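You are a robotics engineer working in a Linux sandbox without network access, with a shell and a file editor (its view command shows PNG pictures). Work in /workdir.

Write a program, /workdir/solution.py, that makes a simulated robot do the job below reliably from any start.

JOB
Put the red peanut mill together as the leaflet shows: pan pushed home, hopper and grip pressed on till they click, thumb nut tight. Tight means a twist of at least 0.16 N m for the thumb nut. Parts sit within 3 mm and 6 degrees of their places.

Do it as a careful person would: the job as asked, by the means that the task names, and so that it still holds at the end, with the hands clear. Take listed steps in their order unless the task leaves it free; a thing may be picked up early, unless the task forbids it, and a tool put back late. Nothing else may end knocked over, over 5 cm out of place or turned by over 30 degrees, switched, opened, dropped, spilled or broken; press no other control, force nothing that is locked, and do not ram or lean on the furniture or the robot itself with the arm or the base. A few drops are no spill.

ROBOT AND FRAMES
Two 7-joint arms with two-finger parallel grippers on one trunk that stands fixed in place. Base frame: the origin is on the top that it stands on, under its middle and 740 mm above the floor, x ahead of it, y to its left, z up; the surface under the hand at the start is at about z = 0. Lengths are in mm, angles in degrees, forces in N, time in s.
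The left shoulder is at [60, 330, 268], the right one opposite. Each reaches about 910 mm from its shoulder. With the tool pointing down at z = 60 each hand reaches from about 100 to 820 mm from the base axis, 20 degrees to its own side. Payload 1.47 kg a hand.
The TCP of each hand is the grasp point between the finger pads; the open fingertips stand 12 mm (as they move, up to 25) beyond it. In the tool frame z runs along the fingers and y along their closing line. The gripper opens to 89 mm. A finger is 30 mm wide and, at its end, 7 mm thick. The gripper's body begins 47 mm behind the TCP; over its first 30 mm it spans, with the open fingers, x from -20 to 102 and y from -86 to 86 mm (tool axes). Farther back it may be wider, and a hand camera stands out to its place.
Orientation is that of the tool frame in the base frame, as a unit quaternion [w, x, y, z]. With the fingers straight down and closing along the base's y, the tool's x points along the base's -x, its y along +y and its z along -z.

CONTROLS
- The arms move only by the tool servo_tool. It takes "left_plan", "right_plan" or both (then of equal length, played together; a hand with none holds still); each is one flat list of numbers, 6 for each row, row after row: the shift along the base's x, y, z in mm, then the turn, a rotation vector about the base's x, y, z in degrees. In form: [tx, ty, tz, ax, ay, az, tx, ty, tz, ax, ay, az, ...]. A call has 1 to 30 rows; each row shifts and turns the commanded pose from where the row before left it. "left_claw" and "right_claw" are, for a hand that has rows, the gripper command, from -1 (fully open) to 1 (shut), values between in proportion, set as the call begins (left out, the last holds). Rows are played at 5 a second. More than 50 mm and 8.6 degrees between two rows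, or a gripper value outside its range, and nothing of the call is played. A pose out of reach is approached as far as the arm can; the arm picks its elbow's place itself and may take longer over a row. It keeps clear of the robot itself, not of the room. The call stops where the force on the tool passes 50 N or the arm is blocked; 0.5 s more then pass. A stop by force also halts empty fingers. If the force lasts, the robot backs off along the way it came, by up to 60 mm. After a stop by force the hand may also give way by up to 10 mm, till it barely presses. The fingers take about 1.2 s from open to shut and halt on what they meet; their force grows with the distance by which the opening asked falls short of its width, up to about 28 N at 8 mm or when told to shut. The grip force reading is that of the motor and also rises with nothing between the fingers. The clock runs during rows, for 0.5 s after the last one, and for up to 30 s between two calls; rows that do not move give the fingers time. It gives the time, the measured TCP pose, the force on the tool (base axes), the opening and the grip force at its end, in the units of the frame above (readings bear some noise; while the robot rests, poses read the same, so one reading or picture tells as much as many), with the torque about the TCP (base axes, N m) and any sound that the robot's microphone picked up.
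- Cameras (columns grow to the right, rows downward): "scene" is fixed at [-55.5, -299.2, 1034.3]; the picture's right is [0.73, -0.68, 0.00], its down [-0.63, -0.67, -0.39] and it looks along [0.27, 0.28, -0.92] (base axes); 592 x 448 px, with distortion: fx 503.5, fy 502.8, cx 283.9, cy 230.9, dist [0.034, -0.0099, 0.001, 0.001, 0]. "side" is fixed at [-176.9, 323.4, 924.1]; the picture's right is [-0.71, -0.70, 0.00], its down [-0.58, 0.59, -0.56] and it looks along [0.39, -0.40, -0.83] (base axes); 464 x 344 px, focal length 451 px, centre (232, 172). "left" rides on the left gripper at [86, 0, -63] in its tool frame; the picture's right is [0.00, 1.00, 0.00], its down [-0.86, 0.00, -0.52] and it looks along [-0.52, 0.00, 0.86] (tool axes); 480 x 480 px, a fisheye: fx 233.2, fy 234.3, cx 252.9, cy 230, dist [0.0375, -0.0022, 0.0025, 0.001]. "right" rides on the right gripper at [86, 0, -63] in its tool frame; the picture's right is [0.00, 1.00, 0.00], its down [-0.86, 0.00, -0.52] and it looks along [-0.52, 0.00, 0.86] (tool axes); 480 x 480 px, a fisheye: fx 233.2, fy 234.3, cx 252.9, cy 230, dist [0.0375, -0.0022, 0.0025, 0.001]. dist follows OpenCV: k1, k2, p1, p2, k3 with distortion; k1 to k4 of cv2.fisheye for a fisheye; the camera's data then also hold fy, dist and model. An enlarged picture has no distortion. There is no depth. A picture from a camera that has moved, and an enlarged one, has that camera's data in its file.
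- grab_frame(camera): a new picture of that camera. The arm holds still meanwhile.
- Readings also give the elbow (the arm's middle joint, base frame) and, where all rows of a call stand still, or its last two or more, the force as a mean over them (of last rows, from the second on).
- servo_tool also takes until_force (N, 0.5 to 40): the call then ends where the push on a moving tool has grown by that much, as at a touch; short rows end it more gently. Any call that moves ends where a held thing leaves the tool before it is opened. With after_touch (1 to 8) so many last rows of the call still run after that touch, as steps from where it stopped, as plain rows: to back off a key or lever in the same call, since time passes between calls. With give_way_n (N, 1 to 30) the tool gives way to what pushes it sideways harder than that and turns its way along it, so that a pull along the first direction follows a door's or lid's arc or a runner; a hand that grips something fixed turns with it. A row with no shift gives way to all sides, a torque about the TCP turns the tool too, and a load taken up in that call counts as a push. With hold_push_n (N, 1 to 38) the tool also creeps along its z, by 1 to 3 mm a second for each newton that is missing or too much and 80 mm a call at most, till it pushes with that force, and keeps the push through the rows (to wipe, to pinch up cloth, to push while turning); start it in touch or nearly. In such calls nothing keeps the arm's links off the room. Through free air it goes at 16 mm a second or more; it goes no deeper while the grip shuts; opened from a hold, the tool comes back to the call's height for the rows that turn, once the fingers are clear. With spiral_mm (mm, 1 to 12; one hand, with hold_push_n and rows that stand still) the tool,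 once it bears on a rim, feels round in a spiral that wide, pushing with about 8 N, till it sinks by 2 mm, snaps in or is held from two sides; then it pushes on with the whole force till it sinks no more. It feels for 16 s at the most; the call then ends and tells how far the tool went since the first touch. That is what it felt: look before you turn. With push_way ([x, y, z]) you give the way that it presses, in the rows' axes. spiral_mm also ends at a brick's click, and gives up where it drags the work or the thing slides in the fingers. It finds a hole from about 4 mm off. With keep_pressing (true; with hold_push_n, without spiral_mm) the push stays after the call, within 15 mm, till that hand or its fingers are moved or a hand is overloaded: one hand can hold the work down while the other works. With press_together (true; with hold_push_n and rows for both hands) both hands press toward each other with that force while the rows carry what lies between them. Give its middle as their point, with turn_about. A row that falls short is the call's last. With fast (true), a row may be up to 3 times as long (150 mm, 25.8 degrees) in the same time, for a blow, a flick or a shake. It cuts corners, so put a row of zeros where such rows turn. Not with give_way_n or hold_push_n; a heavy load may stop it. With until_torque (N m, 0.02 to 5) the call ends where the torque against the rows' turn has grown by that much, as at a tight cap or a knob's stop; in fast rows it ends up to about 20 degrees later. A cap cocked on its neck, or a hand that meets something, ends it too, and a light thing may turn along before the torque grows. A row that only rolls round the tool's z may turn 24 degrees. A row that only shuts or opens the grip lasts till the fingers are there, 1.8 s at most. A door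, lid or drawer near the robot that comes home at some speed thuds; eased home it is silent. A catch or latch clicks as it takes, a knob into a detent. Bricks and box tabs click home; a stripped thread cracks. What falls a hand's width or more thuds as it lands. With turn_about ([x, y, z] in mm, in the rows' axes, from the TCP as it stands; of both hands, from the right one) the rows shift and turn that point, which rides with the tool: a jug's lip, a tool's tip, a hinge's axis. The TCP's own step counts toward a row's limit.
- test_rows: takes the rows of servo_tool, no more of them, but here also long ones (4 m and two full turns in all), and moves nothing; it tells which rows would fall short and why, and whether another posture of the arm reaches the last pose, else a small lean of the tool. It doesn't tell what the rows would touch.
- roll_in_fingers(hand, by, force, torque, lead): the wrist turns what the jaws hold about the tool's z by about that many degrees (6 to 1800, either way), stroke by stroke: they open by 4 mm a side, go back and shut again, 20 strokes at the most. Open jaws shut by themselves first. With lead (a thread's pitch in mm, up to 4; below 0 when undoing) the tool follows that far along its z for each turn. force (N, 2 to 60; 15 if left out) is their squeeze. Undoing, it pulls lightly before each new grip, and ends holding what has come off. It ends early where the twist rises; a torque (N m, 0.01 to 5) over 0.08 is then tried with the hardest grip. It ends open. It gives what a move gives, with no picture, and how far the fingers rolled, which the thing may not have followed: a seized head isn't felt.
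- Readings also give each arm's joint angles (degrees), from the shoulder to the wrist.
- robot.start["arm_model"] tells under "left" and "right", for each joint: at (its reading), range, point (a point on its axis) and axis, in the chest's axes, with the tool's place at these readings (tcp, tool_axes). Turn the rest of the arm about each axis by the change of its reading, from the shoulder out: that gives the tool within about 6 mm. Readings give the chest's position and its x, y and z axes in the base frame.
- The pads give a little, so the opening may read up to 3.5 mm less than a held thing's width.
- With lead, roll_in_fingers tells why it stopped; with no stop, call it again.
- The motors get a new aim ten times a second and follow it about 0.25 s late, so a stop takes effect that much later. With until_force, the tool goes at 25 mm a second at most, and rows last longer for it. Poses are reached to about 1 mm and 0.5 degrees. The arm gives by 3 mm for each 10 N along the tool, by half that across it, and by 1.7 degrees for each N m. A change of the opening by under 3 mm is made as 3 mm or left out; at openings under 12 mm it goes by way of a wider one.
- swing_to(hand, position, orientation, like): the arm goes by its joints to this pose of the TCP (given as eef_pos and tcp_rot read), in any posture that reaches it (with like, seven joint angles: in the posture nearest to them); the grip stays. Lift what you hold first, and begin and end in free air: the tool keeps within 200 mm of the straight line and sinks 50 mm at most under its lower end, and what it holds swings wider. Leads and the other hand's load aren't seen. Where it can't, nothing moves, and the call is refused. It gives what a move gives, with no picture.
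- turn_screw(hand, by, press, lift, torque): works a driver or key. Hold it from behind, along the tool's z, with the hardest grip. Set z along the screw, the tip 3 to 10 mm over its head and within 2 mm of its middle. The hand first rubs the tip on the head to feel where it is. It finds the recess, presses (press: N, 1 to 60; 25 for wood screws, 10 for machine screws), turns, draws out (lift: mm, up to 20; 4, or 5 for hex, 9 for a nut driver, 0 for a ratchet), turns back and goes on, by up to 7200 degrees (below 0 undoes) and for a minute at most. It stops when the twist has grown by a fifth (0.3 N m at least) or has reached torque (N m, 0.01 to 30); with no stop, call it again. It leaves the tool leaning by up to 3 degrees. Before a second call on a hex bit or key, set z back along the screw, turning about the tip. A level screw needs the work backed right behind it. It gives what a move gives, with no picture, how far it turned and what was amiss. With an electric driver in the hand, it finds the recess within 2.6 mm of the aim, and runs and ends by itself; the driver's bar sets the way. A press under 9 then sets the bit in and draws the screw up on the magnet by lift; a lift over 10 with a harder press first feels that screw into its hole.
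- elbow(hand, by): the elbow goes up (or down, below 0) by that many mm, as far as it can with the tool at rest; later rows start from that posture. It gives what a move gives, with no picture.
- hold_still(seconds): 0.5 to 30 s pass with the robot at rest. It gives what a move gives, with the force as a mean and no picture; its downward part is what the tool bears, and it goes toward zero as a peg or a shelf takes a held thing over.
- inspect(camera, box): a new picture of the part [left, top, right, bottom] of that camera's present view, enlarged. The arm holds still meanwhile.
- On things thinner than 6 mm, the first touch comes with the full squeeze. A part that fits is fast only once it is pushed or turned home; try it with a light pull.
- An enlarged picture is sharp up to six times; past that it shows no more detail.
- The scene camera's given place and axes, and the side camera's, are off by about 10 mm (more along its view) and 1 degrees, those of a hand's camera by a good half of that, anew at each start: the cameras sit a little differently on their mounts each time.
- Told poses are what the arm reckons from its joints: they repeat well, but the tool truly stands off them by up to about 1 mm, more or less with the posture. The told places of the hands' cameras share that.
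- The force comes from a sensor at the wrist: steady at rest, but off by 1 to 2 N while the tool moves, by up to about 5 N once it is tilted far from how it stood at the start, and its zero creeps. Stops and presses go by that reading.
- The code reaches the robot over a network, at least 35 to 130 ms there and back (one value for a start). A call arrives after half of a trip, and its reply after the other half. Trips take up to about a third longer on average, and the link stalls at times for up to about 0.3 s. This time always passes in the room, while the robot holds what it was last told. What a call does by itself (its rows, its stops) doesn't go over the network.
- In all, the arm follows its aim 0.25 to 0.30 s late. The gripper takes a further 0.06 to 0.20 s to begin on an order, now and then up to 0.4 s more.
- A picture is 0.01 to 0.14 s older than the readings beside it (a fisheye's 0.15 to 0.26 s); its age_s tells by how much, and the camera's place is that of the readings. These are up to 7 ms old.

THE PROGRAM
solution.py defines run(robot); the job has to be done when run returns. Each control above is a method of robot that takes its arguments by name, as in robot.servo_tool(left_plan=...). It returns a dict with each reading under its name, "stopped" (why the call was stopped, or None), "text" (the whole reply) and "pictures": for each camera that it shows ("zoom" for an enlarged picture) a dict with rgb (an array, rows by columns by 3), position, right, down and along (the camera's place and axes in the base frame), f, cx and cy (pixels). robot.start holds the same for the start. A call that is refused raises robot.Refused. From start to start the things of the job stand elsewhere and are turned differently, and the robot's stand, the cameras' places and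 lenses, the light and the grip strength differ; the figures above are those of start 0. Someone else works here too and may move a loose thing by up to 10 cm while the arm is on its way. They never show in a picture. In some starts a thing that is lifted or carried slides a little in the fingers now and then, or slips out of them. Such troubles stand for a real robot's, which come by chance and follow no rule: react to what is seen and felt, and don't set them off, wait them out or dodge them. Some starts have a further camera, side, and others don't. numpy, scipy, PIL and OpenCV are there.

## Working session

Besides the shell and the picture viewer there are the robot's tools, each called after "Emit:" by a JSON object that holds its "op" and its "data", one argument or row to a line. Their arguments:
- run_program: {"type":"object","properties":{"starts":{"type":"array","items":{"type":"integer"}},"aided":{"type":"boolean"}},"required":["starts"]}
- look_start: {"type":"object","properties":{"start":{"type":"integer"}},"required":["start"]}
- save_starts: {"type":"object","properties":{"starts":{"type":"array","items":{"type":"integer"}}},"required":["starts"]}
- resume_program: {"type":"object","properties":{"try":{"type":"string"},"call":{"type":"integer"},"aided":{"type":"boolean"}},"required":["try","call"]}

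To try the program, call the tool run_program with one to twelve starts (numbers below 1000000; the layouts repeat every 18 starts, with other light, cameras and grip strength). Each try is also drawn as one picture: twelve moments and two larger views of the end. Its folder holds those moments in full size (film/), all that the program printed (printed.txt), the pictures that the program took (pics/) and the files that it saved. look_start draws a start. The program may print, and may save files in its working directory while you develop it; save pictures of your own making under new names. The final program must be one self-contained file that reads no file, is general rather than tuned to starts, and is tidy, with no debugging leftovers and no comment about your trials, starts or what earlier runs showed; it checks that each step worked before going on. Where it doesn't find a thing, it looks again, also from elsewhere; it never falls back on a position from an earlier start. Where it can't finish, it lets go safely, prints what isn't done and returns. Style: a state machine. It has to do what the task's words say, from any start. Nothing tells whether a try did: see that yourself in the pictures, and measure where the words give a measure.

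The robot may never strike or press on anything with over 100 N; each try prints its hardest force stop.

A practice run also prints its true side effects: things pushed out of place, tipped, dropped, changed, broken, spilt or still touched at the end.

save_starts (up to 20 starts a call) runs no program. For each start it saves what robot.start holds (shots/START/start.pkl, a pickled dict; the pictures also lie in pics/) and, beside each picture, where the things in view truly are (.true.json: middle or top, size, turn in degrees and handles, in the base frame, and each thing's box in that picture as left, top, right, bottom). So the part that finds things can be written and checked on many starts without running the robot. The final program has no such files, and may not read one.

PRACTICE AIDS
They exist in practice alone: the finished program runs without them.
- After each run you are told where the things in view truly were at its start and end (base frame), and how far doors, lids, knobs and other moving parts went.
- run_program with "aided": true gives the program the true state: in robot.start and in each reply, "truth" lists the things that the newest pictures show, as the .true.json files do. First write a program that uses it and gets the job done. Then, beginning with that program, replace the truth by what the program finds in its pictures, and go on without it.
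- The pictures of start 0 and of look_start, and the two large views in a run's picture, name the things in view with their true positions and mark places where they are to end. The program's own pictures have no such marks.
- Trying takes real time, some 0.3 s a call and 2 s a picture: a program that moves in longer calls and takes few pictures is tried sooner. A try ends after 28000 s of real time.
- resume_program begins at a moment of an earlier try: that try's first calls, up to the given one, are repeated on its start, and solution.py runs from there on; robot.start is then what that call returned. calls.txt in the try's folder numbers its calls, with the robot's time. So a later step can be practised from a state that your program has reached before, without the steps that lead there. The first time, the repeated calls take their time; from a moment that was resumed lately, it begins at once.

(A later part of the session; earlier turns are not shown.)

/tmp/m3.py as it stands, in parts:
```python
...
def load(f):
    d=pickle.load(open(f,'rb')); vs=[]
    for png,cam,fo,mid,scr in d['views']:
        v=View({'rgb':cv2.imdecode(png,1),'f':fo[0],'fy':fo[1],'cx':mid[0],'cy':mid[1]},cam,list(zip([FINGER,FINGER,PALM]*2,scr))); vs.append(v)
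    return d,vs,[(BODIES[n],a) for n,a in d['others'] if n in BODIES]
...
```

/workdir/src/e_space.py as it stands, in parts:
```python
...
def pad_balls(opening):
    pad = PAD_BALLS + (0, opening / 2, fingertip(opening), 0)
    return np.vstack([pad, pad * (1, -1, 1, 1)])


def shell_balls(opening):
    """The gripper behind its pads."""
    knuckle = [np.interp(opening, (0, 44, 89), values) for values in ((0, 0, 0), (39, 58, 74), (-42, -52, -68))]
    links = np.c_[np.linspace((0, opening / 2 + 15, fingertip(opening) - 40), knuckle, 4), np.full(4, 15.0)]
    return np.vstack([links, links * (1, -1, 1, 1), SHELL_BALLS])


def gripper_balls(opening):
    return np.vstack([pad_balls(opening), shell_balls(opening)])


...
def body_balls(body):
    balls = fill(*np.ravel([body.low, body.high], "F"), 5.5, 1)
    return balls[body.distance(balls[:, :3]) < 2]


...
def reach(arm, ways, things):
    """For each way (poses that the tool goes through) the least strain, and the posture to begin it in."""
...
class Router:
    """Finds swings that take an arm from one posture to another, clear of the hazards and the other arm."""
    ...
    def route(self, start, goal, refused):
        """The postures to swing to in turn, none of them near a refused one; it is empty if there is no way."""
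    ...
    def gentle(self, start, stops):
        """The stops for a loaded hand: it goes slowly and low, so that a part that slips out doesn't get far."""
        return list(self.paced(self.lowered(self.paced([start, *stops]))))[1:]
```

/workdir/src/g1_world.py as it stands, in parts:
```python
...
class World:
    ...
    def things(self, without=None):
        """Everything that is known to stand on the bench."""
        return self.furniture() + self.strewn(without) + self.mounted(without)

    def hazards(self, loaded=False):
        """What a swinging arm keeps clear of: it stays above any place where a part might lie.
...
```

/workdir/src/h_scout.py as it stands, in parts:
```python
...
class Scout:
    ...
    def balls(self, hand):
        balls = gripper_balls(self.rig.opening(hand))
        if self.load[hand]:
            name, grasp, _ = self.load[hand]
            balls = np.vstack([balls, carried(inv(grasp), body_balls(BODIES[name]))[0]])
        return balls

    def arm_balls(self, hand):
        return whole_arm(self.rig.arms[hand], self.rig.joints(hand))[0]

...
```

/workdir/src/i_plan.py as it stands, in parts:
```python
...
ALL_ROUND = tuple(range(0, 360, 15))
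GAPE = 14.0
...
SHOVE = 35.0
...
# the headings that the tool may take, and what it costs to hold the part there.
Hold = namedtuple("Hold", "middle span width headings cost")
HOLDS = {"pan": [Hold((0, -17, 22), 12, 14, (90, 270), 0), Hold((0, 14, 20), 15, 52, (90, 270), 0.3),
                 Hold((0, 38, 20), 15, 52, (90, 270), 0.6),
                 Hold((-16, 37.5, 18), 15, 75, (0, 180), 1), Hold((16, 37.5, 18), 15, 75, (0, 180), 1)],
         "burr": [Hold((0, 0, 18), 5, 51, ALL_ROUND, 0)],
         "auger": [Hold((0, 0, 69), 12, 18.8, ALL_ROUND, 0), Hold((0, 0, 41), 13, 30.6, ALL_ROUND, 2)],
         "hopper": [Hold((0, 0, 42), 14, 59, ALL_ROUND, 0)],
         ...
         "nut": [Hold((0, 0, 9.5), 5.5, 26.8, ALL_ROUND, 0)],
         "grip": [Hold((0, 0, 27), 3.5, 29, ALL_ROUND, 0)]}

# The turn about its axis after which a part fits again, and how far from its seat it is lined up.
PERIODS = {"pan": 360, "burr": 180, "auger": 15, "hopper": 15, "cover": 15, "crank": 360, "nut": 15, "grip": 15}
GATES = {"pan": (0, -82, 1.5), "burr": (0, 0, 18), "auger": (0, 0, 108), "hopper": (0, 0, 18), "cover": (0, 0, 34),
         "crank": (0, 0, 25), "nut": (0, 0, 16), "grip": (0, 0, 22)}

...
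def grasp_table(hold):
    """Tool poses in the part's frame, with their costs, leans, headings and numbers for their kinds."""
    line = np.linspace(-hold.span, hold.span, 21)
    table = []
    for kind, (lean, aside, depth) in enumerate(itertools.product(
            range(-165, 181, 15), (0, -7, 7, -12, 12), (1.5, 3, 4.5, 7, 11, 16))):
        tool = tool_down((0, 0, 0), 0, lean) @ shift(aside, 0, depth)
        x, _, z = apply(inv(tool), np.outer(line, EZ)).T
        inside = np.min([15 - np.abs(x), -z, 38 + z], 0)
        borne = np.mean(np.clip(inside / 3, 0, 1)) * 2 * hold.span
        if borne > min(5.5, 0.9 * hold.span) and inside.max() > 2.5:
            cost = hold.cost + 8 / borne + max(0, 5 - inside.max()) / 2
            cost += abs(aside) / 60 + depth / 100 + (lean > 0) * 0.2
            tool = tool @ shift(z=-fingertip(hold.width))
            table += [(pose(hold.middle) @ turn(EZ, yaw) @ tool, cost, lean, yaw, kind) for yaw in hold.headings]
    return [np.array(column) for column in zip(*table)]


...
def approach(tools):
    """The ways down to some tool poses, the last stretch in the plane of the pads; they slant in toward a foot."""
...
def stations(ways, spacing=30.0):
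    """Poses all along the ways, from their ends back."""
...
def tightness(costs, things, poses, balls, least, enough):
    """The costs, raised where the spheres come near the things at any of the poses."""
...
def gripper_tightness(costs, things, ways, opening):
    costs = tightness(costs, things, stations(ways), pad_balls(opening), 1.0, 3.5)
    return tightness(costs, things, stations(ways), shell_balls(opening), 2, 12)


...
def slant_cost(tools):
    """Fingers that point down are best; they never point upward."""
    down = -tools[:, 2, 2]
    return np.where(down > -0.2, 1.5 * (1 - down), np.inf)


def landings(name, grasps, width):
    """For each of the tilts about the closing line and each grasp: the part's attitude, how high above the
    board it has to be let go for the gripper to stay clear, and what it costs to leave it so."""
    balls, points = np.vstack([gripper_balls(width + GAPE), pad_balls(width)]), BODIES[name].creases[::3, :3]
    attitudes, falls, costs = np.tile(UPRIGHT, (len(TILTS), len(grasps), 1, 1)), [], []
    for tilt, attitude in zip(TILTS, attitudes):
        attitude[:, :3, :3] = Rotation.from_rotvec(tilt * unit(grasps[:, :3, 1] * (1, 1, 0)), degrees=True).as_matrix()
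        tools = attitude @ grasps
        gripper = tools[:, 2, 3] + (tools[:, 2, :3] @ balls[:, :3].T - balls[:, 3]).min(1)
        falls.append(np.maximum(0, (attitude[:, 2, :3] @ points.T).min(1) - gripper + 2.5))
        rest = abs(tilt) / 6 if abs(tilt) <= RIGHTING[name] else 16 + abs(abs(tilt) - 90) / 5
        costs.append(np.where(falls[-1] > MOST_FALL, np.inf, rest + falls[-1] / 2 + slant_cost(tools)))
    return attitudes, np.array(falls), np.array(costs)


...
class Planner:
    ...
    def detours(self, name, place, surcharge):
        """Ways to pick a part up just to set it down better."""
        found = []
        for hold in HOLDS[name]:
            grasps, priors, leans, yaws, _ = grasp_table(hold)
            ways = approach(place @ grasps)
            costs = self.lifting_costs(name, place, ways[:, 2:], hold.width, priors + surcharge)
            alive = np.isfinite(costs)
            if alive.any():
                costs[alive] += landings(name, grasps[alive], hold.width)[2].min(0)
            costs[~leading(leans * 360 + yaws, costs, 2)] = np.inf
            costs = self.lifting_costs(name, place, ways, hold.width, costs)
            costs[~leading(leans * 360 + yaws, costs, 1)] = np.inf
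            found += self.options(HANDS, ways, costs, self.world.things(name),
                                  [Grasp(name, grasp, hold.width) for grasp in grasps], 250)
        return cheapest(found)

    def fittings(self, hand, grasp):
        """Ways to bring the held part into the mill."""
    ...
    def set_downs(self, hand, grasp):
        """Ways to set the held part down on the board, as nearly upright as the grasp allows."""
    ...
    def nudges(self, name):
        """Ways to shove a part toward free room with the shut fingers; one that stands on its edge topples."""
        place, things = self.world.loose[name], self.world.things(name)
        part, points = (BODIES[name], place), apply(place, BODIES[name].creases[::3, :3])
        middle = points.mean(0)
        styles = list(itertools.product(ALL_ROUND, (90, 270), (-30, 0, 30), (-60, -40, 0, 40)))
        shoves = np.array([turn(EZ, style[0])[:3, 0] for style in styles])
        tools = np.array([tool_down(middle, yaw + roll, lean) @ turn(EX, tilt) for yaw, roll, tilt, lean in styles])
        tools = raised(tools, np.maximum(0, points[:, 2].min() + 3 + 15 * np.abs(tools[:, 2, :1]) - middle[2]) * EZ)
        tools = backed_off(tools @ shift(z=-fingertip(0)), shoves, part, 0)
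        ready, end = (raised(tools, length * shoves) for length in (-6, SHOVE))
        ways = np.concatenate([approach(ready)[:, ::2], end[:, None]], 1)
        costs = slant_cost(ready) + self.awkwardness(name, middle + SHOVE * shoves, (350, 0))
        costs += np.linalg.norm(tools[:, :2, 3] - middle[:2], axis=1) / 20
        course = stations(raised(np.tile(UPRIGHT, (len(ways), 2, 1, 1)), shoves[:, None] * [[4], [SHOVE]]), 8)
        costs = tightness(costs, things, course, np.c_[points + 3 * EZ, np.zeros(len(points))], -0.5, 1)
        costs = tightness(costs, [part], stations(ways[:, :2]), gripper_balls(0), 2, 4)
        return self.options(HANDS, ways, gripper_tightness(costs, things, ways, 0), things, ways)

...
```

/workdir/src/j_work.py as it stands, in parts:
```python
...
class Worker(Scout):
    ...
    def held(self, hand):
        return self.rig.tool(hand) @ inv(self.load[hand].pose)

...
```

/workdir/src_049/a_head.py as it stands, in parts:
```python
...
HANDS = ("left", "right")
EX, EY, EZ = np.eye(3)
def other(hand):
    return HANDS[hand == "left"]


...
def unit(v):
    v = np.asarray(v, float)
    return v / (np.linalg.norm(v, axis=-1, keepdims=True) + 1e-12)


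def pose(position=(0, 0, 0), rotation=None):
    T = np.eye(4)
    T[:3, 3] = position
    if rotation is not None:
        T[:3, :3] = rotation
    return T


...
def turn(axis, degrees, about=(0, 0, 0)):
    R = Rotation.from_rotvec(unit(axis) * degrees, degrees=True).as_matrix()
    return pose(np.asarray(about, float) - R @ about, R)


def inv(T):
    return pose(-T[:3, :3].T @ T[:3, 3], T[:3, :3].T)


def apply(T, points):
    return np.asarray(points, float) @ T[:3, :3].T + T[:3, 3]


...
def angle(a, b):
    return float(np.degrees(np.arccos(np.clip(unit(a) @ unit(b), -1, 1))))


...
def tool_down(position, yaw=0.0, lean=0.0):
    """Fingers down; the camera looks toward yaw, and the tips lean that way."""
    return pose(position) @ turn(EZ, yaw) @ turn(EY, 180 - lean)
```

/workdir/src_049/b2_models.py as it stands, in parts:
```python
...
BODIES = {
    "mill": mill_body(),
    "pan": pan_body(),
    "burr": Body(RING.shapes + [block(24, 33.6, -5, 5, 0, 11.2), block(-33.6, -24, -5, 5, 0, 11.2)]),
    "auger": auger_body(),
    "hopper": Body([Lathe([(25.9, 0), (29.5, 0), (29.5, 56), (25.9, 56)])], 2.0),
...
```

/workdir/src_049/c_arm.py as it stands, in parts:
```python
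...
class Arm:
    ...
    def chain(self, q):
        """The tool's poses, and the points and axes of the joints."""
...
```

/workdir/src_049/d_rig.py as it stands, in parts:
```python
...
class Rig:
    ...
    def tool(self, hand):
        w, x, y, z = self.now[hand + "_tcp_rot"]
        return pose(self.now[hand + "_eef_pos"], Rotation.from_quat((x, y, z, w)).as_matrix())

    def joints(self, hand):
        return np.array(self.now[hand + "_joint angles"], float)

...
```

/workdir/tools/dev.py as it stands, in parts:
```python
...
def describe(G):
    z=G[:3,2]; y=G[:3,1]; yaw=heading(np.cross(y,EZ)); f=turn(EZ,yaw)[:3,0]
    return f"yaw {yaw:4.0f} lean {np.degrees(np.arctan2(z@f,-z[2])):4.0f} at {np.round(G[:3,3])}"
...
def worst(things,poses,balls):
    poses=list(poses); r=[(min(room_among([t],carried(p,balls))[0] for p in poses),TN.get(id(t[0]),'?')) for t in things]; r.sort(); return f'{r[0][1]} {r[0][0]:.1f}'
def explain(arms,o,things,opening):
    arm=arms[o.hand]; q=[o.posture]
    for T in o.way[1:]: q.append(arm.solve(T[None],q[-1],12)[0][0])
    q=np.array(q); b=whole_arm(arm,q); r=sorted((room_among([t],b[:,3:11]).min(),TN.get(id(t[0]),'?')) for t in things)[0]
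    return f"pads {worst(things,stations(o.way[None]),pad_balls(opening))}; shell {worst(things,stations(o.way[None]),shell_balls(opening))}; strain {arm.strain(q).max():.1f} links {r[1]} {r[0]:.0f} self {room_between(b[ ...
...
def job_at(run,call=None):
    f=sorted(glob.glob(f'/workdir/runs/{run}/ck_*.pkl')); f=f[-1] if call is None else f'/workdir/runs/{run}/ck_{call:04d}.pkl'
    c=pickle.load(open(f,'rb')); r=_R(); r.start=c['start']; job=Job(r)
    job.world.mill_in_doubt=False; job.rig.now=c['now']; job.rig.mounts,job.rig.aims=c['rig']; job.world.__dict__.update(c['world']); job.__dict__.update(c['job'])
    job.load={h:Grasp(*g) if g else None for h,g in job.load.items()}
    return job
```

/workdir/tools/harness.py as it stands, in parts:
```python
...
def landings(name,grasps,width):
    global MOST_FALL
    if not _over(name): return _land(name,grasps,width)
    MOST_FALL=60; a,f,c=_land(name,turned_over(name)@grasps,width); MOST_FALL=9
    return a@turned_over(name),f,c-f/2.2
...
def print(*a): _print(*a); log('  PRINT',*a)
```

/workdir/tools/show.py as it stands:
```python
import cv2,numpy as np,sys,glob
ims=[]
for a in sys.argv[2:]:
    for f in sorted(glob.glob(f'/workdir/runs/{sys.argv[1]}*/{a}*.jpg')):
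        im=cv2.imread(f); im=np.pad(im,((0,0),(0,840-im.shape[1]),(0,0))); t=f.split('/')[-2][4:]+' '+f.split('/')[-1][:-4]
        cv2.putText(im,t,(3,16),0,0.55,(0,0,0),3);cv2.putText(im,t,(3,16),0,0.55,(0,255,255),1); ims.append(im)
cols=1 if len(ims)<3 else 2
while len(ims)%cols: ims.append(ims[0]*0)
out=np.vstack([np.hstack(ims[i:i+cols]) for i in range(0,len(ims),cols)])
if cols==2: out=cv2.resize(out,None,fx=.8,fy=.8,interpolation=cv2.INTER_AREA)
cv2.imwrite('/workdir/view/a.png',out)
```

```bash
cd /workdir && grep -v "^   ease\|^   slide" runs/050_start6/log.txt | cut -c1-200 | awk '/ grip /{f=1} f' | grep -n "" | sed -n '1,4p' ; grep -n "^[0-9]* [a-zN]* [a-z_]* (sim\|PRINT\|REFUSED\|POSTURE" runs/050_start6/log.txt | cut -c1-150; grep -A12 "grip pick" runs/050_start6/log.txt | head -50 | cut -c1-220
```

```text
1:   examine 102 grip [0.64, 0.64] w0.58 n398 [ 199.8 -307.6   22.5] tilt 84 yaw 34 
2:102 burr pick (sim 165, real 153)
3:   REFUSED swing_to it found no way there; nothing left [79, 16, -3, 107, 7, 58, -106] from [[83, -31, 1, 156, -18, 68, -48], [-6, -27, -22, 119, 2, 95, -125]]
4:   begin left cost 4.7 w51 yaw 45 lean 15 at [-2.8 -2.8 32.8] q [80, 16, -4, 107, 7, 58, 74]
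1:0 None survey (sim 0, real 0)
5:   POSTURE OFF 61 [ 66.  -1.  -7. 124.   7.  77.  17.] [50.7, -1.0, 8.5, 123.6, 6.6, 77.0, 16.5]
13:102 burr pick (sim 165, real 153)
14:   REFUSED swing_to it found no way there; nothing left [79, 16, -3, 107, 7, 58, -106] from [[83, -31, 1, 156, -18, 68, -48], [-6, -27, -22, 119, 2
19:116 burr carry (sim 193, real 173)
20:116 burr set_down (sim 193, real 173)
26:161 pan pick (sim 247, real 226)
31:174 pan carry (sim 278, real 246)
34:  PRINT pan, carry: it has shifted in the fingers
36:194 pan recover (sim 295, real 264)
37:194 pan carry (sim 295, real 264)
38:   POSTURE OFF 195 [ 82.  -1.  -4. 117.  -5.  64. -93.] [65.8, -1.4, 12.3, 117.0, -4.9, 63.5, -93.0]
41:200 pan insert (sim 301, real 270)
45:224 pan verify (sim 333, real 299)
47:227 pan press (sim 334, real 300)
49:   POSTURE OFF 230 [ 81.   2.  -4. 121.   0.  56.  -7.] [61.3, 2.1, 15.3, 121.6, -0.7, 56.3, -5.9]
52:241 pan verify (sim 363, real 321)
54:243 burr pick (sim 364, real 323)
59:255 burr carry (sim 387, real 343)
60:   POSTURE OFF 265 [ 56.   2. -12. 121.  -5.  85.  -7.] [42.2, 1.9, 2.2, 121.5, -5.7, 84.6, -6.3]
63:280 burr insert (sim 411, real 370)
67:300 burr verify (sim 441, real 403)
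69:303 auger pick (sim 442, real 405)
75:  PRINT auger, pick: the auger isn't in the right hand
77:316 auger recover (sim 472, real 437)
78:317 auger seek (sim 473, real 438)
82:343 auger pick (sim 505, real 470)
87:354 auger carry (sim 536, real 503)
89:   POSTURE OFF 374 [ 30.  -3. -14. 110.  45.  88.  69.] [13.2, -2.7, 3.2, 109.5, 45.9, 88.4, 68.6]
91:377 auger insert (sim 558, real 527)
95:417 auger verify (sim 597, real 575)
97:420 hopper pick (sim 598, real 578)
102:433 hopper carry (sim 624, real 602)
105:453 hopper insert (sim 644, real 625)
108:468 hopper verify (sim 665, real 649)
110:471 hopper press (sim 666, real 652)
115:490 hopper verify (sim 692, real 675)
117:492 cover pick (sim 693, real 676)
122:504 cover carry (sim 717, real 693)
125:533 cover insert (sim 748, real 723)
128:553 cover verify (sim 769, real 749)
130:556 crank gauge (sim 770, real 752)
133:564 crank pick (sim 783, real 762)
138:578 crank carry (sim 808, real 783)
141:601 crank insert (sim 829, real 814)
148:638 crank verify (sim 863, real 866)
150:641 nut pick (sim 864, real 869)
155:654 nut carry (sim 888, real 890)
159:678 nut insert (sim 908, real 916)
166:692 nut verify (sim 1085, real 1135)
169:695 grip pick (sim 1086, real 1139)
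174:707 grip carry (sim 1108, real 1158)
176:  PRINT grip, carry: the grip has left the left hand
178:724 grip recover (sim 1129, real 1177)
179:725 grip seek (sim 1130, real 1178)
182:747 grip pick (sim 1162, real 1203)
183:747 grip nudge (sim 1162, real 1204)
188:765 grip pick (sim 1196, real 1226)
189:765 grip nudge (sim 1196, real 1227)
191:  PRINT grip, nudge: no way was found
193:769 grip recover (sim 1208, real 1236)
194:769 grip seek (sim 1208, real 1236)
196:780 grip pick (sim 1225, real 1251)
197:780 grip nudge (sim 1225, real 1252)
199:   REFUSED swing_to it found no way there; nothing right [120, -11, -1, 157, 31, 104, -34] from [[-6, -28, -22, 119, 2, 95, -125], [122, 6, 10, 13
200:   REFUSED swing_to it found no way there; nothing right [102, -30, 13, 110, 55, 124, -88] from [[-6, -28, -22, 119, 2, 95, -125], [122, 6, 10, 13
202:   POSTURE OFF 786 [ 143.  -51.   37.  115.   17.   62. -159.] [54.2, 32.6, 169.6, 112.0, -47.0, 77.8, -112.5]
203:  PRINT grip, nudge: no way was found
205:787 grip recover (sim 1316, real 1409)
206:787 grip seek (sim 1316, real 1409)
208:800 grip pick (sim 1364, real 1449)
209:800 grip nudge (sim 1364, real 1450)
214:830 grip pick (sim 1439, real 1533)
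215:830 grip nudge (sim 1439, real 1534)
218:  PRINT grip, nudge: no way was found
220:845 grip recover (sim 1505, real 1612)
221:845 grip seek (sim 1505, real 1612)
223:860 grip pick (sim 1525, real 1632)
224:860 grip nudge (sim 1525, real 1633)
227:  PRINT grip, nudge: no way was found
229:873 grip recover (sim 1586, real 1705)
230:873 grip seek (sim 1586, real 1705)
232:888 grip pick (sim 1604, real 1724)
233:888 grip nudge (sim 1604, real 1725)
236:  PRINT grip, nudge: no way was found
238:902 grip recover (sim 1660, real 1784)
239:902 grip seek (sim 1660, real 1784)
241:916 grip pick (sim 1679, real 1801)
242:916 grip nudge (sim 1679, real 1802)
245:  PRINT grip, nudge: no way was found
247:930 grip recover (sim 1749, real 1892)
248:930 grip seek (sim 1749, real 1892)
250:945 grip pick (sim 1769, real 1916)
251:945 grip nudge (sim 1769, real 1917)
253:   REFUSED swing_to it found no way there; nothing left [137, 49, -19, 76, -44, 87, 109] from [[159, 44, -13, 75, 2, 102, 114], [14, -26, -6, 120,
255:  PRINT grip, nudge: no way was found
257:964 grip recover (sim 1849, real 2006)
258:964 grip seek (sim 1849, real 2006)
261:986 grip pick (sim 1879, real 2037)
262:986 grip nudge (sim 1879, real 2037)
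263:   REFUSED swing_to it found no way there; nothing left [136, 31, -15, 103, -59, 68, 127] from [[159, 44, -13, 76, 2, 102, 114], [14, -26, -6, 120
265:   REFUSED swing_to it found no way there; nothing left [137, 49, -19, 77, -44, 87, 109] from [[159, 44, -13, 76, 2, 102, 114], [14, -26, -6, 120,
267:  PRINT grip, nudge: no way was found
269:1002 grip recover (sim 1935, real 2094)
270:1002 grip seek (sim 1935, real 2094)
272:1017 grip pick (sim 1955, real 2113)
273:1017 grip nudge (sim 1955, real 2114)
274:   REFUSED swing_to it found no way there; nothing left [136, 31, -15, 103, -59, 68, 127] from [[159, 44, -13, 76, 2, 102, 114], [14, -26, -6, 120
276:   REFUSED swing_to it found no way there; nothing left [137, 49, -19, 77, -44, 87, 109] from [[159, 44, -13, 76, 2, 102, 114], [14, -26, -6, 120,
278:  PRINT grip, nudge: no way was found
280:1032 grip give_up (sim 2010, real 2169)
281:   REFUSED swing_to it found no way there; nothing left [82, -29, 31, 124, 23, 126, 147] from [[159, 44, -13, 76, 2, 102, 114], [136, 7, 14, 135, 
282:  PRINT Not done: grip
695 grip pick (sim 1086, real 1139)
   begin left cost 4.3 w29 yaw 180 lean -60 at [-17.3   0.   37. ] q [72, 23, 0, 104, 23, 35, 121]
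   confirm 700 grip [0.62] w0.56 n198 [-2.4 -3.7  0.1] [-0.  -0.1  3.8] 
   confirm 703 grip [0.58] w0.54 n210 [-0.2 -0.4 -0.1] [ 0.   0.  -0.2] 
   > 705 l  p [199.1, -289.6, 41.8] F [-0.1, 0.2, 0.5] w 28.8
707 grip carry (sim 1108, real 1158)
   > 724 swing_to ['heard: thud', 'stopped (left hand): the held thing left the tool; the commanded pose is now the measured one']
  PRINT grip, carry: the grip has left the left hand
!! TROUBLE
724 grip recover (sim 1129, real 1177)
725 grip seek (sim 1130, real 1178)
   examine 741 grip [0.29, 0.36] w0.16 n216 [253.5 -85.3  44.2] tilt 88 yaw 174 
   examine 747 grip [0.64, 0.63] w0.53 n364 [  72.4 -251.4   14.9] tilt 83 yaw -9 
747 grip pick (sim 1162, real 1203)
747 grip nudge (sim 1162, real 1204)
   > 748 r  p [125.8, -197.5, 238.0] F [1.1, 0.3, -0.1] w 0.0
   begin right cost 11.0 to [  98.8 -258.    24.5] tilt 140 q [69, -19, -6, 150, -10, 89, -8]
   confirm 752 grip [0.65] w0.55 n207 [-1.1  0.7 -0.3] [-0.2  0.1  0.6] 
   examine 765 grip [0.65, 0.59] w0.57 n408 [  38.9 -254.    14.5] tilt 84 yaw -9 
765 grip pick (sim 1196, real 1226)
765 grip nudge (sim 1196, real 1227)
   > 769 test_rows ["hand would fall short: row 1, 2 (row 1: the arm would meet the robot's body; short by 32.0 mm and 0.0 degrees;"]
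  PRINT grip, nudge: no way was found
!! TROUBLE
769 grip recover (sim 1208, real 1236)
769 grip seek (sim 1208, real 1236)
   examine 780 grip [0.52, 0.66] w0.52 n407 [  38.9 -253.5   15.3] tilt 83 yaw -18 
780 grip pick (sim 1225, real 1251)
780 grip nudge (sim 1225, real 1252)
   > 782 test_rows ["hand would fall short: row 1, 2 (row 1: the arm would meet the robot's body; short by 13.0 mm and 0.0 degrees;"]
   REFUSED swing_to it found no way there; nothing right [120, -11, -1, 157, 31, 104, -34] from [[-6, -28, -22, 119, 2, 95, -125], [122, 6, 10, 137, -7, 102, -168]]
   REFUSED swing_to it found no way there; nothing right [102, -30, 13, 110, 55, 124, -88] from [[-6, -28, -22, 119, 2, 95, -125], [122, 6, 10, 137, -7, 102, -168]]
   > 784 l  p [333.0, 469.1, 359.0] F [-0.2, 0.1, 0.2] w 0.0
   POSTURE OFF 786 [ 143.  -51.   37.  115.   17.   62. -159.] [54.2, 32.6, 169.6, 112.0, -47.0, 77.8, -112.5]
  PRINT grip, nudge: no way was found
!! TROUBLE
787 grip recover (sim 1316, real 1409)
787 grip seek (sim 1316, real 1409)
   examine 800 grip [0.54, 0.58] w0.51 n410 [  38.8 -253.2   15.4] tilt 83 yaw 13 
800 grip pick (sim 1364, real 1449)
800 grip nudge (sim 1364, real 1450)
   > 804 test_rows ["hand would fall short: row 1, 2 (row 1: the arm would meet the robot's body; short by 13.0 mm and 0.0 degrees;"]
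   begin left cost 12.9 to [  95.5 -289.6   19.6] tilt 116 q [71, 8, -6, 137, 100, 52, -125]
   confirm 815 grip [0.57] w0.53 n172 [ 0.4  0.1 -0.1] [ 0.3 -0.  -0.1] 
   examine 830 grip [0.69, 0.64] w0.61 n378 [   9.  -265.5   14.6] tilt 82 yaw -4 
830 grip pick (sim 1439, real 1533)
830 grip nudge (sim 1439, real 1534)
   > 837 test_rows ["hand would fall short: row 1, 2 (row 1: the arm would meet the robot's body; short by 39.0 mm and 0.0 degrees;"]
   > 845 test_rows ["hand would fall short: row 1, 2 (row 1: the arm would meet the robot's body; short by 15.0 mm and 0.0 degrees;"]
  PRINT grip, nudge: no way was found
```

View /workdir/runs/050_start6/film.png

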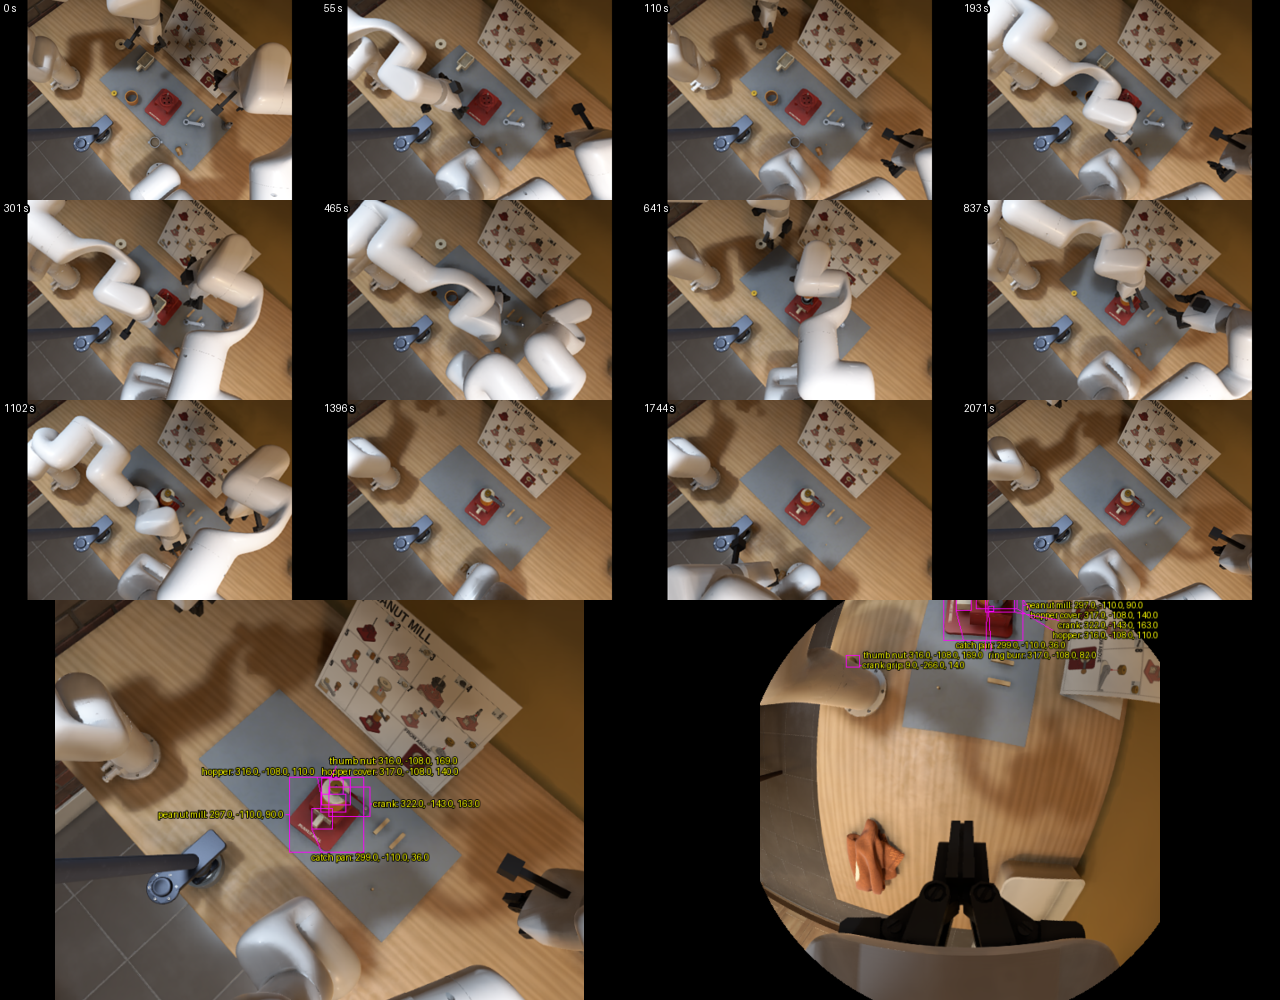

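```bash
cd /workdir && cat > /tmp/g.py <<'E'
exec(open('/workdir/tools/dev.py').read())
j=job_at('050_start6',724); print(j.rig.tool('left')[:3,3], j.world.mill[:3,3]); 
j=job_at('050_start6',707); h=j.hand; print(j.rig.tool(h)[:3,3],apply(j.held(h),BODIES['grip'].centre))
o=j.planner.fittings(h,j.load[h])[0]; arm=j.rig.arms[h]
R=Router(arm,j.world.hazards(True),j.balls(h),j.arm_balls(other(h))); q=j.rig.joints(h)
r=R.route(q,o.posture,[]); g=R.gentle(q,r)
for each in g: print(apply(arm.chain(each)[0][0]@inv(j.load[h].pose),BODIES['grip'].centre).round(), each.round())
E
python3 /tmp/g.py; sed -n 705,726p runs/050_start6/calls.txt; python3 tools/show.py 050_start6 0747 0765 0830
```

```text
[ 190.6 -212.5  172.7] [ 316.66 -107.43    8.  ]
[ 205.3 -286.8  115.2] [ 200.85 -302.39   96.24]
[ 196. -295.  118.] [ 68.  25.   7. 106.  22.  33. 109.]
[ 195. -284.  142.] [ 62.  23.  12. 103.  18.  40.  95.]
[ 199. -267.  155.] [ 56.  22.  17. 102.  15.  46.  81.]
[ 207. -246.  133.] [ 51.  24.  21. 103.  11.  47.  65.]
[ 218. -220.  110.] [ 46.  25.  25. 106.   6.  48.  51.]
[ 232. -192.  124.] [ 40.  23.  30. 106.   2.  53.  37.]
[ 239. -176.  143.] [ 37.  21.  32. 105.   0.  57.  31.]
[ 247. -160.  161.] [ 33.  18.  35. 105.  -1.  62.  24.]
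[ 249. -157.  172.] [ 34.  19.  32. 102.   7.  66.   5.]
[ 253. -156.  173.] [ 34.  21.  28.  99.  14.  69. -14.]
[ 258. -158.  176.] [ 35.  23.  25.  97.  21.  72. -32.]
[ 266. -161.  192.] [ 35.  24.  21.  95.  27.  76. -49.]
[ 276. -166.  198.] [ 35.  25.  17.  93.  34.  79. -66.]
[ 290. -172.  205.] [ 35.  27.  14.  92.  41.  81. -83.]
[ 307. -178.  214.] [  35.   28.   10.   91.   47.   83. -100.]
[ 327. -184.  211.] [  36.   30.    6.   91.   54.   83. -118.]
705 1103.8 s servo_tool
706 1106.5 s servo_tool
707 1108.1 s servo_tool
708 1110.7 s swing_to
709 1111.7 s swing_to
710 1112.5 s swing_to
711 1113.7 s swing_to
712 1114.8 s swing_to
713 1116.0 s swing_to
714 1117.0 s swing_to
715 1118.0 s swing_to
716 1119.1 s swing_to
717 1120.3 s swing_to
718 1121.6 s swing_to
719 1122.7 s swing_to
720 1123.9 s swing_to
721 1125.0 s swing_to
722 1126.2 s swing_to
723 1127.4 s swing_to
724 1128.7 s swing_to
725 1130.3 s servo_tool
726 1131.8 s swing_to
```

View /workdir/view/a.png

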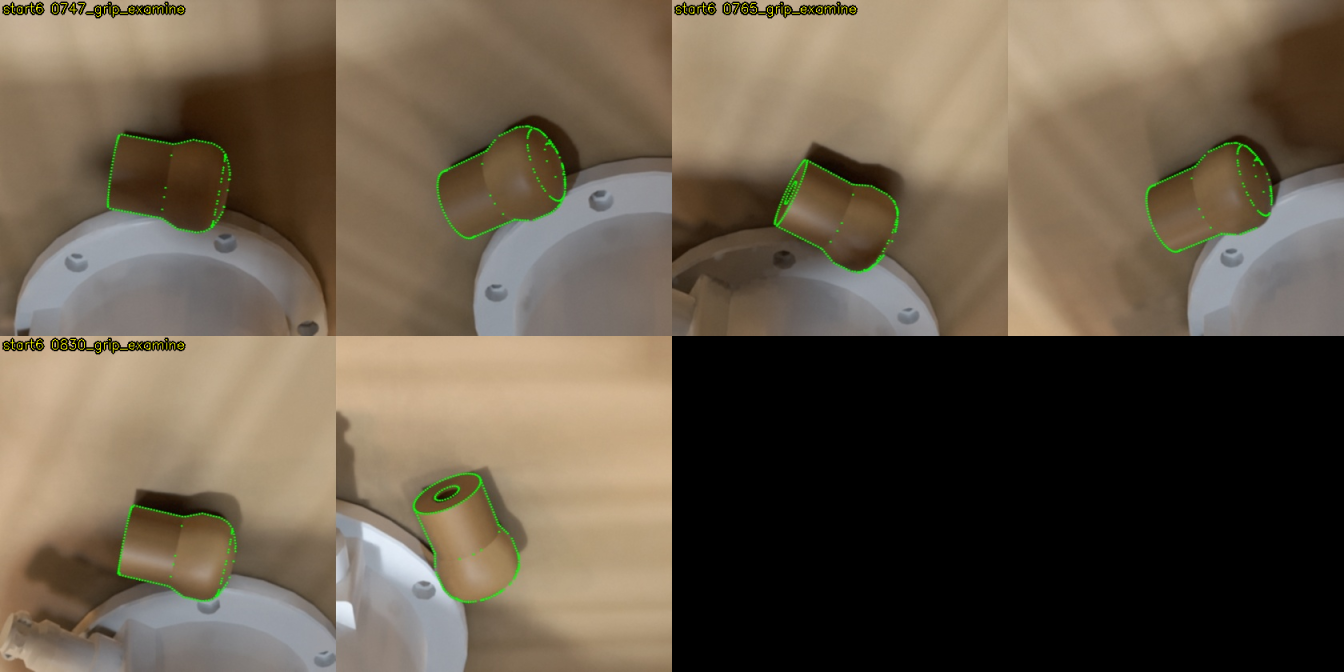

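```bash
cd /workdir && python3 - <<'E'
def sub(f,a,b):
    s=open(f).read(); assert s.count(a)==1,(f,a,s.count(a)); open(f,'w').write(s.replace(a,b))
f='src/i_plan.py'
sub(f,'''Hold = namedtuple("Hold", "middle span width headings cost")
''','''Hold = namedtuple("Hold", "middle span width headings cost endwise", defaults=[False])
''')
sub(f,'''         "grip": [Hold((0, 0, 27), 3.5, 29, ALL_ROUND, 0)]}
''','''         "grip": [Hold((0, 0, 27), 3.5, 29, ALL_ROUND, 0)]}

# A round part that has rolled against something can still be taken by its ends, to be set down elsewhere.
END_HOLDS = {name: [Hold((0, 0, length / 2), 3.5, length, (0, 180), 1, True)]
             for name, length in (("burr", 24), ("hopper", 56), ("cover", 18), ("nut", 15), ("grip", 38))}
''')
sub(f,'''    line = np.linspace(-hold.span, hold.span, 21)
    table = []
''','''    line, frame = np.linspace(-hold.span, hold.span, 21), pose(hold.middle) @ turn(EX, 90 * hold.endwise)
    table = []
''')
sub(f,'''[(pose(hold.middle) @ turn(EZ, yaw) @ tool, cost''','''[(frame @ turn(EZ, yaw) @ tool, cost''')
sub(f,'''        attitude[:, :3, :3] = Rotation.from_rotvec(tilt * unit(grasps[:, :3, 1] * (1, 1, 0)), degrees=True).as_matrix()
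        tools = attitude @ grasps
''','''        if abs(grasps[0, 2, 1]) > 0.8:
            turns, tilt = tool_down((0, 0, 0), 0, tilt)[:3, :3] @ grasps[:, :3, :3].transpose(0, 2, 1), 90
        else:
            turns = Rotation.from_rotvec(tilt * unit(grasps[:, :3, 1] * (1, 1, 0)), degrees=True).as_matrix()
        attitude[:, :3, :3] = turns
        tools = attitude @ grasps
''')
sub(f,'''    board it has to be let go for the gripper to stay clear, and what it costs to leave it so."""''',
'''    board it has to be let go for the gripper to stay clear, and what it costs to leave it so.

    A part that is held by its ends lands on its side at any tilt.
    """''')
sub(f,'''        found = []
        for hold in HOLDS[name]:''','''        found = []
        for hold in HOLDS[name] + END_HOLDS.get(name, []):''')
sub(f,'''        costs += np.linalg.norm(tools[:, :2, 3] - middle[:2], axis=1) / 20
''','''        costs += np.linalg.norm(tools[:, :2, 3] - middle[:2], axis=1) / 20
        astray = middle - (350, 0, middle[2])
        costs[np.linalg.norm(astray + SHOVE * shoves, axis=1) > max(280, np.linalg.norm(astray))] = np.inf
''')
E
cat > /tmp/g.py <<'E'
exec(open('/workdir/tools/dev.py').read())
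for call in (747,765,830):
    j=job_at('050_start6',call); P=j.planner; pl=j.world.loose['grip']; t=time.time()
    o=P.detours('grip',pl,3); print(call,apply(pl,BODIES['grip'].centre),len(o),len(P.nudges('grip')),round(time.time()-t,1))
    for x in o[:4]: print('  ',x.hand,round(x.cost,1),x.detail.width,describe(x.way[-1]),explain(j.rig.arms,x,j.world.things('grip'),x.detail.width+GAPE))
    if o:
        s=P.set_downs(o[0].hand,o[0].detail); print('   set',len(s),s and (round(s[0].cost,1),describe(s[0].way[-1]),angle(s[0].detail[2][:3,2],EZ)), len(P.fittings(o[0].hand,o[0].detail)))
E
python3 /tmp/g.py
```

```text
747 [  72.42 -251.37   14.88] 0 1 1.2
765 [  38.87 -254.     14.53] 0 2 0.8
830 [   9.02 -265.49   14.62] 0 10 0.8
```

```bash
cd /workdir && cat > /tmp/g.py <<'E'
exec(open('/workdir/tools/dev.py').read())
j=job_at('050_start6',747); P=j.planner; name='grip'; place=j.world.loose[name]
hold=END_HOLDS[name][0]; grasps,priors,leans,yaws,_=grasp_table(hold); ways=approach(place@grasps); own=[(BODIES[name],place)]; things=j.world.things(name)
n=lambda c:np.isfinite(c).sum()
c=priors+slant_cost(ways[:,-1]); print(len(c),n(c))
c=tightness(c,own,[ways[:,-1]],pad_balls(hold.width),-1.3,-1); print('own pads',n(c))
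c=tightness(c,things,[ways[:,-1]],pad_balls(hold.width),.8,2.5); print('pads',n(c))
c=tightness(c,things,[ways[:,-1]],pad_balls(hold.width+GAPE),1,2.5); print('open pads',n(c))
c0=c.copy()
c=tightness(c,things,[ways[:,-1]],shell_balls(hold.width+GAPE),2,12); print('shell',n(c))
c=gripper_tightness(c,things,ways,hold.width+GAPE); print('way',n(c))
c=tightness(c,own,stations(ways),gripper_balls(hold.width+GAPE),2,4); print('own',n(c))
for i in np.argsort(c)[:12]:
    if np.isfinite(c[i]): print(describe(ways[i,-1]),c[i].round(1),[reach(j.rig.arms[h],ways[i:i+1],things)[0] for h in HANDS],landings(name,grasps[i:i+1],38)[2].min())
print(worst(things,[place],body_balls(BODIES[name])))
E
python3 /tmp/g.py
```

```text
1348 734
own pads 734
pads 48
open pads 48
shell 0
way 0
own 0
foot -4.0
```

```bash
cd /workdir && cat >> /tmp/g.py <<'E'
for i in np.argsort(c0)[:48]:
    print(describe(ways[i,-1]),apply(inv(grasps[i]),hold.middle).round(1),c0[i].round(1),worst(things,[ways[i,-1]],shell_balls(52)))
print(place[:3,2])
E
python3 /tmp/g.py | tail -50
```

```text
foot -4.0
yaw   73 lean    1 at [  72. -244.   32.] [ 7.   0.  16.9] 2.3 foot -49.9
yaw   73 lean  -14 at [  74. -240.   32.] [ 7.   0.  19.4] 2.5 foot -48.4
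yaw -107 lean   -1 at [  72. -244.   32.] [-7.  -0.  16.9] 2.5 foot -40.9
yaw   73 lean    1 at [  72. -244.   34.] [ 7.   0.  19.4] 2.6 foot -49.7
yaw -107 lean   14 at [  74. -240.   32.] [-7.   0.  19.4] 2.7 foot -11.7
yaw -107 lean   -1 at [  72. -244.   34.] [-7.  -0.  19.4] 2.8 foot -40.8
yaw   73 lean    1 at [  74. -240.   32.] [12.   0.  16.9] 2.9 foot -48.4
yaw   73 lean  -14 at [  74. -239.   33.] [ 7.   0.  20.9] 3.0 foot -48.4
yaw -107 lean   -1 at [  74. -240.   32.] [-12.   -0.   16.9] 3.1 foot -36.0
yaw   73 lean    1 at [  73. -240.   34.] [12.   0.  19.4] 3.1 foot -48.4
yaw -107 lean   14 at [  74. -239.   33.] [-7.  -0.  20.9] 3.2 foot -11.3
yaw   73 lean    1 at [  72. -244.   36.] [ 7.   0.  20.9] 3.3 foot -49.5
yaw   73 lean   16 at [  72. -244.   34.] [12.   0.  16.9] 3.3 foot -59.2
yaw -107 lean   -1 at [  73. -240.   34.] [-12.   -0.   19.4] 3.3 foot -36.0
yaw   73 lean  -14 at [  75. -235.   32.] [12.   0.  20.9] 3.5 foot -48.3
yaw -107 lean   -1 at [  72. -244.   36.] [-7.  -0.  20.9] 3.5 foot -40.8
yaw -107 lean  -16 at [  72. -244.   34.] [-12.    0.   16.9] 3.5 foot -58.2
yaw   73 lean  -74 at [  76. -235.   27.] [-7.   0.  19.4] 3.5 table -8.0
yaw -107 lean   14 at [  75. -235.   32.] [-12.    0.   20.9] 3.7 foot -6.5
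yaw -107 lean   74 at [  76. -235.   27.] [ 7.   0.  19.4] 3.7 table -30.2
yaw   73 lean  -74 at [  76. -234.   27.] [-7.   0.  20.9] 3.8 table -7.5
yaw   73 lean    1 at [  73. -239.   36.] [12.   0.  20.9] 3.9 foot -48.4
yaw -107 lean   74 at [  76. -234.   27.] [ 7.   0.  20.9] 4.0 table -30.6
yaw -107 lean   -1 at [  73. -239.   36.] [-12.   -0.   20.9] 4.1 foot -36.0
yaw   73 lean  -74 at [  77. -232.   28.] [-7.   0.  22.4] 4.6 table -7.1
yaw -107 lean   74 at [  77. -232.   28.] [ 7.   0.  22.4] 4.8 table -31.0
yaw   73 lean  -89 at [  76. -235.   22.] [-7.   0.  16.9] 4.9 table -35.8
yaw -107 lean   89 at [  76. -235.   22.] [ 7.   0.  16.9] 4.9 table -35.6
yaw   73 lean  -89 at [  77. -233.   22.] [-7.   0.  19.4] 5.0 table -35.9
yaw -107 lean   89 at [  77. -233.   22.] [ 7.   0.  19.4] 5.0 table -35.6
yaw -107 lean   89 at [  76. -235.   27.] [12.   0.  16.9] 5.1 table -33.7
yaw   73 lean  -89 at [  76. -235.   27.] [-12.    0.   16.9] 5.1 table -32.7
yaw   73 lean  -74 at [  75. -235.   32.] [-12.    0.   20.9] 5.1 table -2.8
yaw   73 lean  -89 at [  76. -233.   27.] [-12.    0.   19.4] 5.2 table -32.6
yaw -107 lean   89 at [  76. -233.   27.] [12.   0.  19.4] 5.2 table -33.7
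yaw   73 lean  -74 at [  75. -236.   32.] [-12.    0.   19.4] 5.3 table -3.2
yaw   73 lean  -89 at [  78. -231.   22.] [-7.   0.  20.9] 5.3 table -35.9
yaw -107 lean   89 at [  78. -231.   22.] [ 7.  -0.  20.9] 5.3 table -35.6
yaw -107 lean   74 at [  75. -235.   32.] [12.   0.  20.9] 5.3 table -34.0
yaw -107 lean   74 at [  75. -236.   32.] [12.   0.  19.4] 5.5 table -33.6
yaw   73 lean  -89 at [  77. -231.   27.] [-12.    0.   20.9] 5.5 table -32.6
yaw -107 lean   89 at [  77. -231.   27.] [12.  -0.  20.9] 5.5 table -33.6
yaw   73 lean  -89 at [  75. -239.   22.] [-7.   0.  12.9] 5.8 table -35.9
yaw -107 lean   89 at [  75. -239.   22.] [ 7.   0.  12.9] 5.8 table -35.5
yaw   73 lean  -89 at [  78. -230.   22.] [-7.   0.  22.4] 5.9 table -35.9
yaw -107 lean   89 at [  78. -230.   22.] [ 7.   0.  22.4] 5.9 table -35.7
yaw -107 lean   89 at [  77. -230.   27.] [12.   0.  22.4] 6.2 table -33.6
yaw   73 lean  -89 at [  77. -230.   27.] [-12.    0.   22.4] 6.2 table -32.6
[ 0.95 -0.29  0.13]
```

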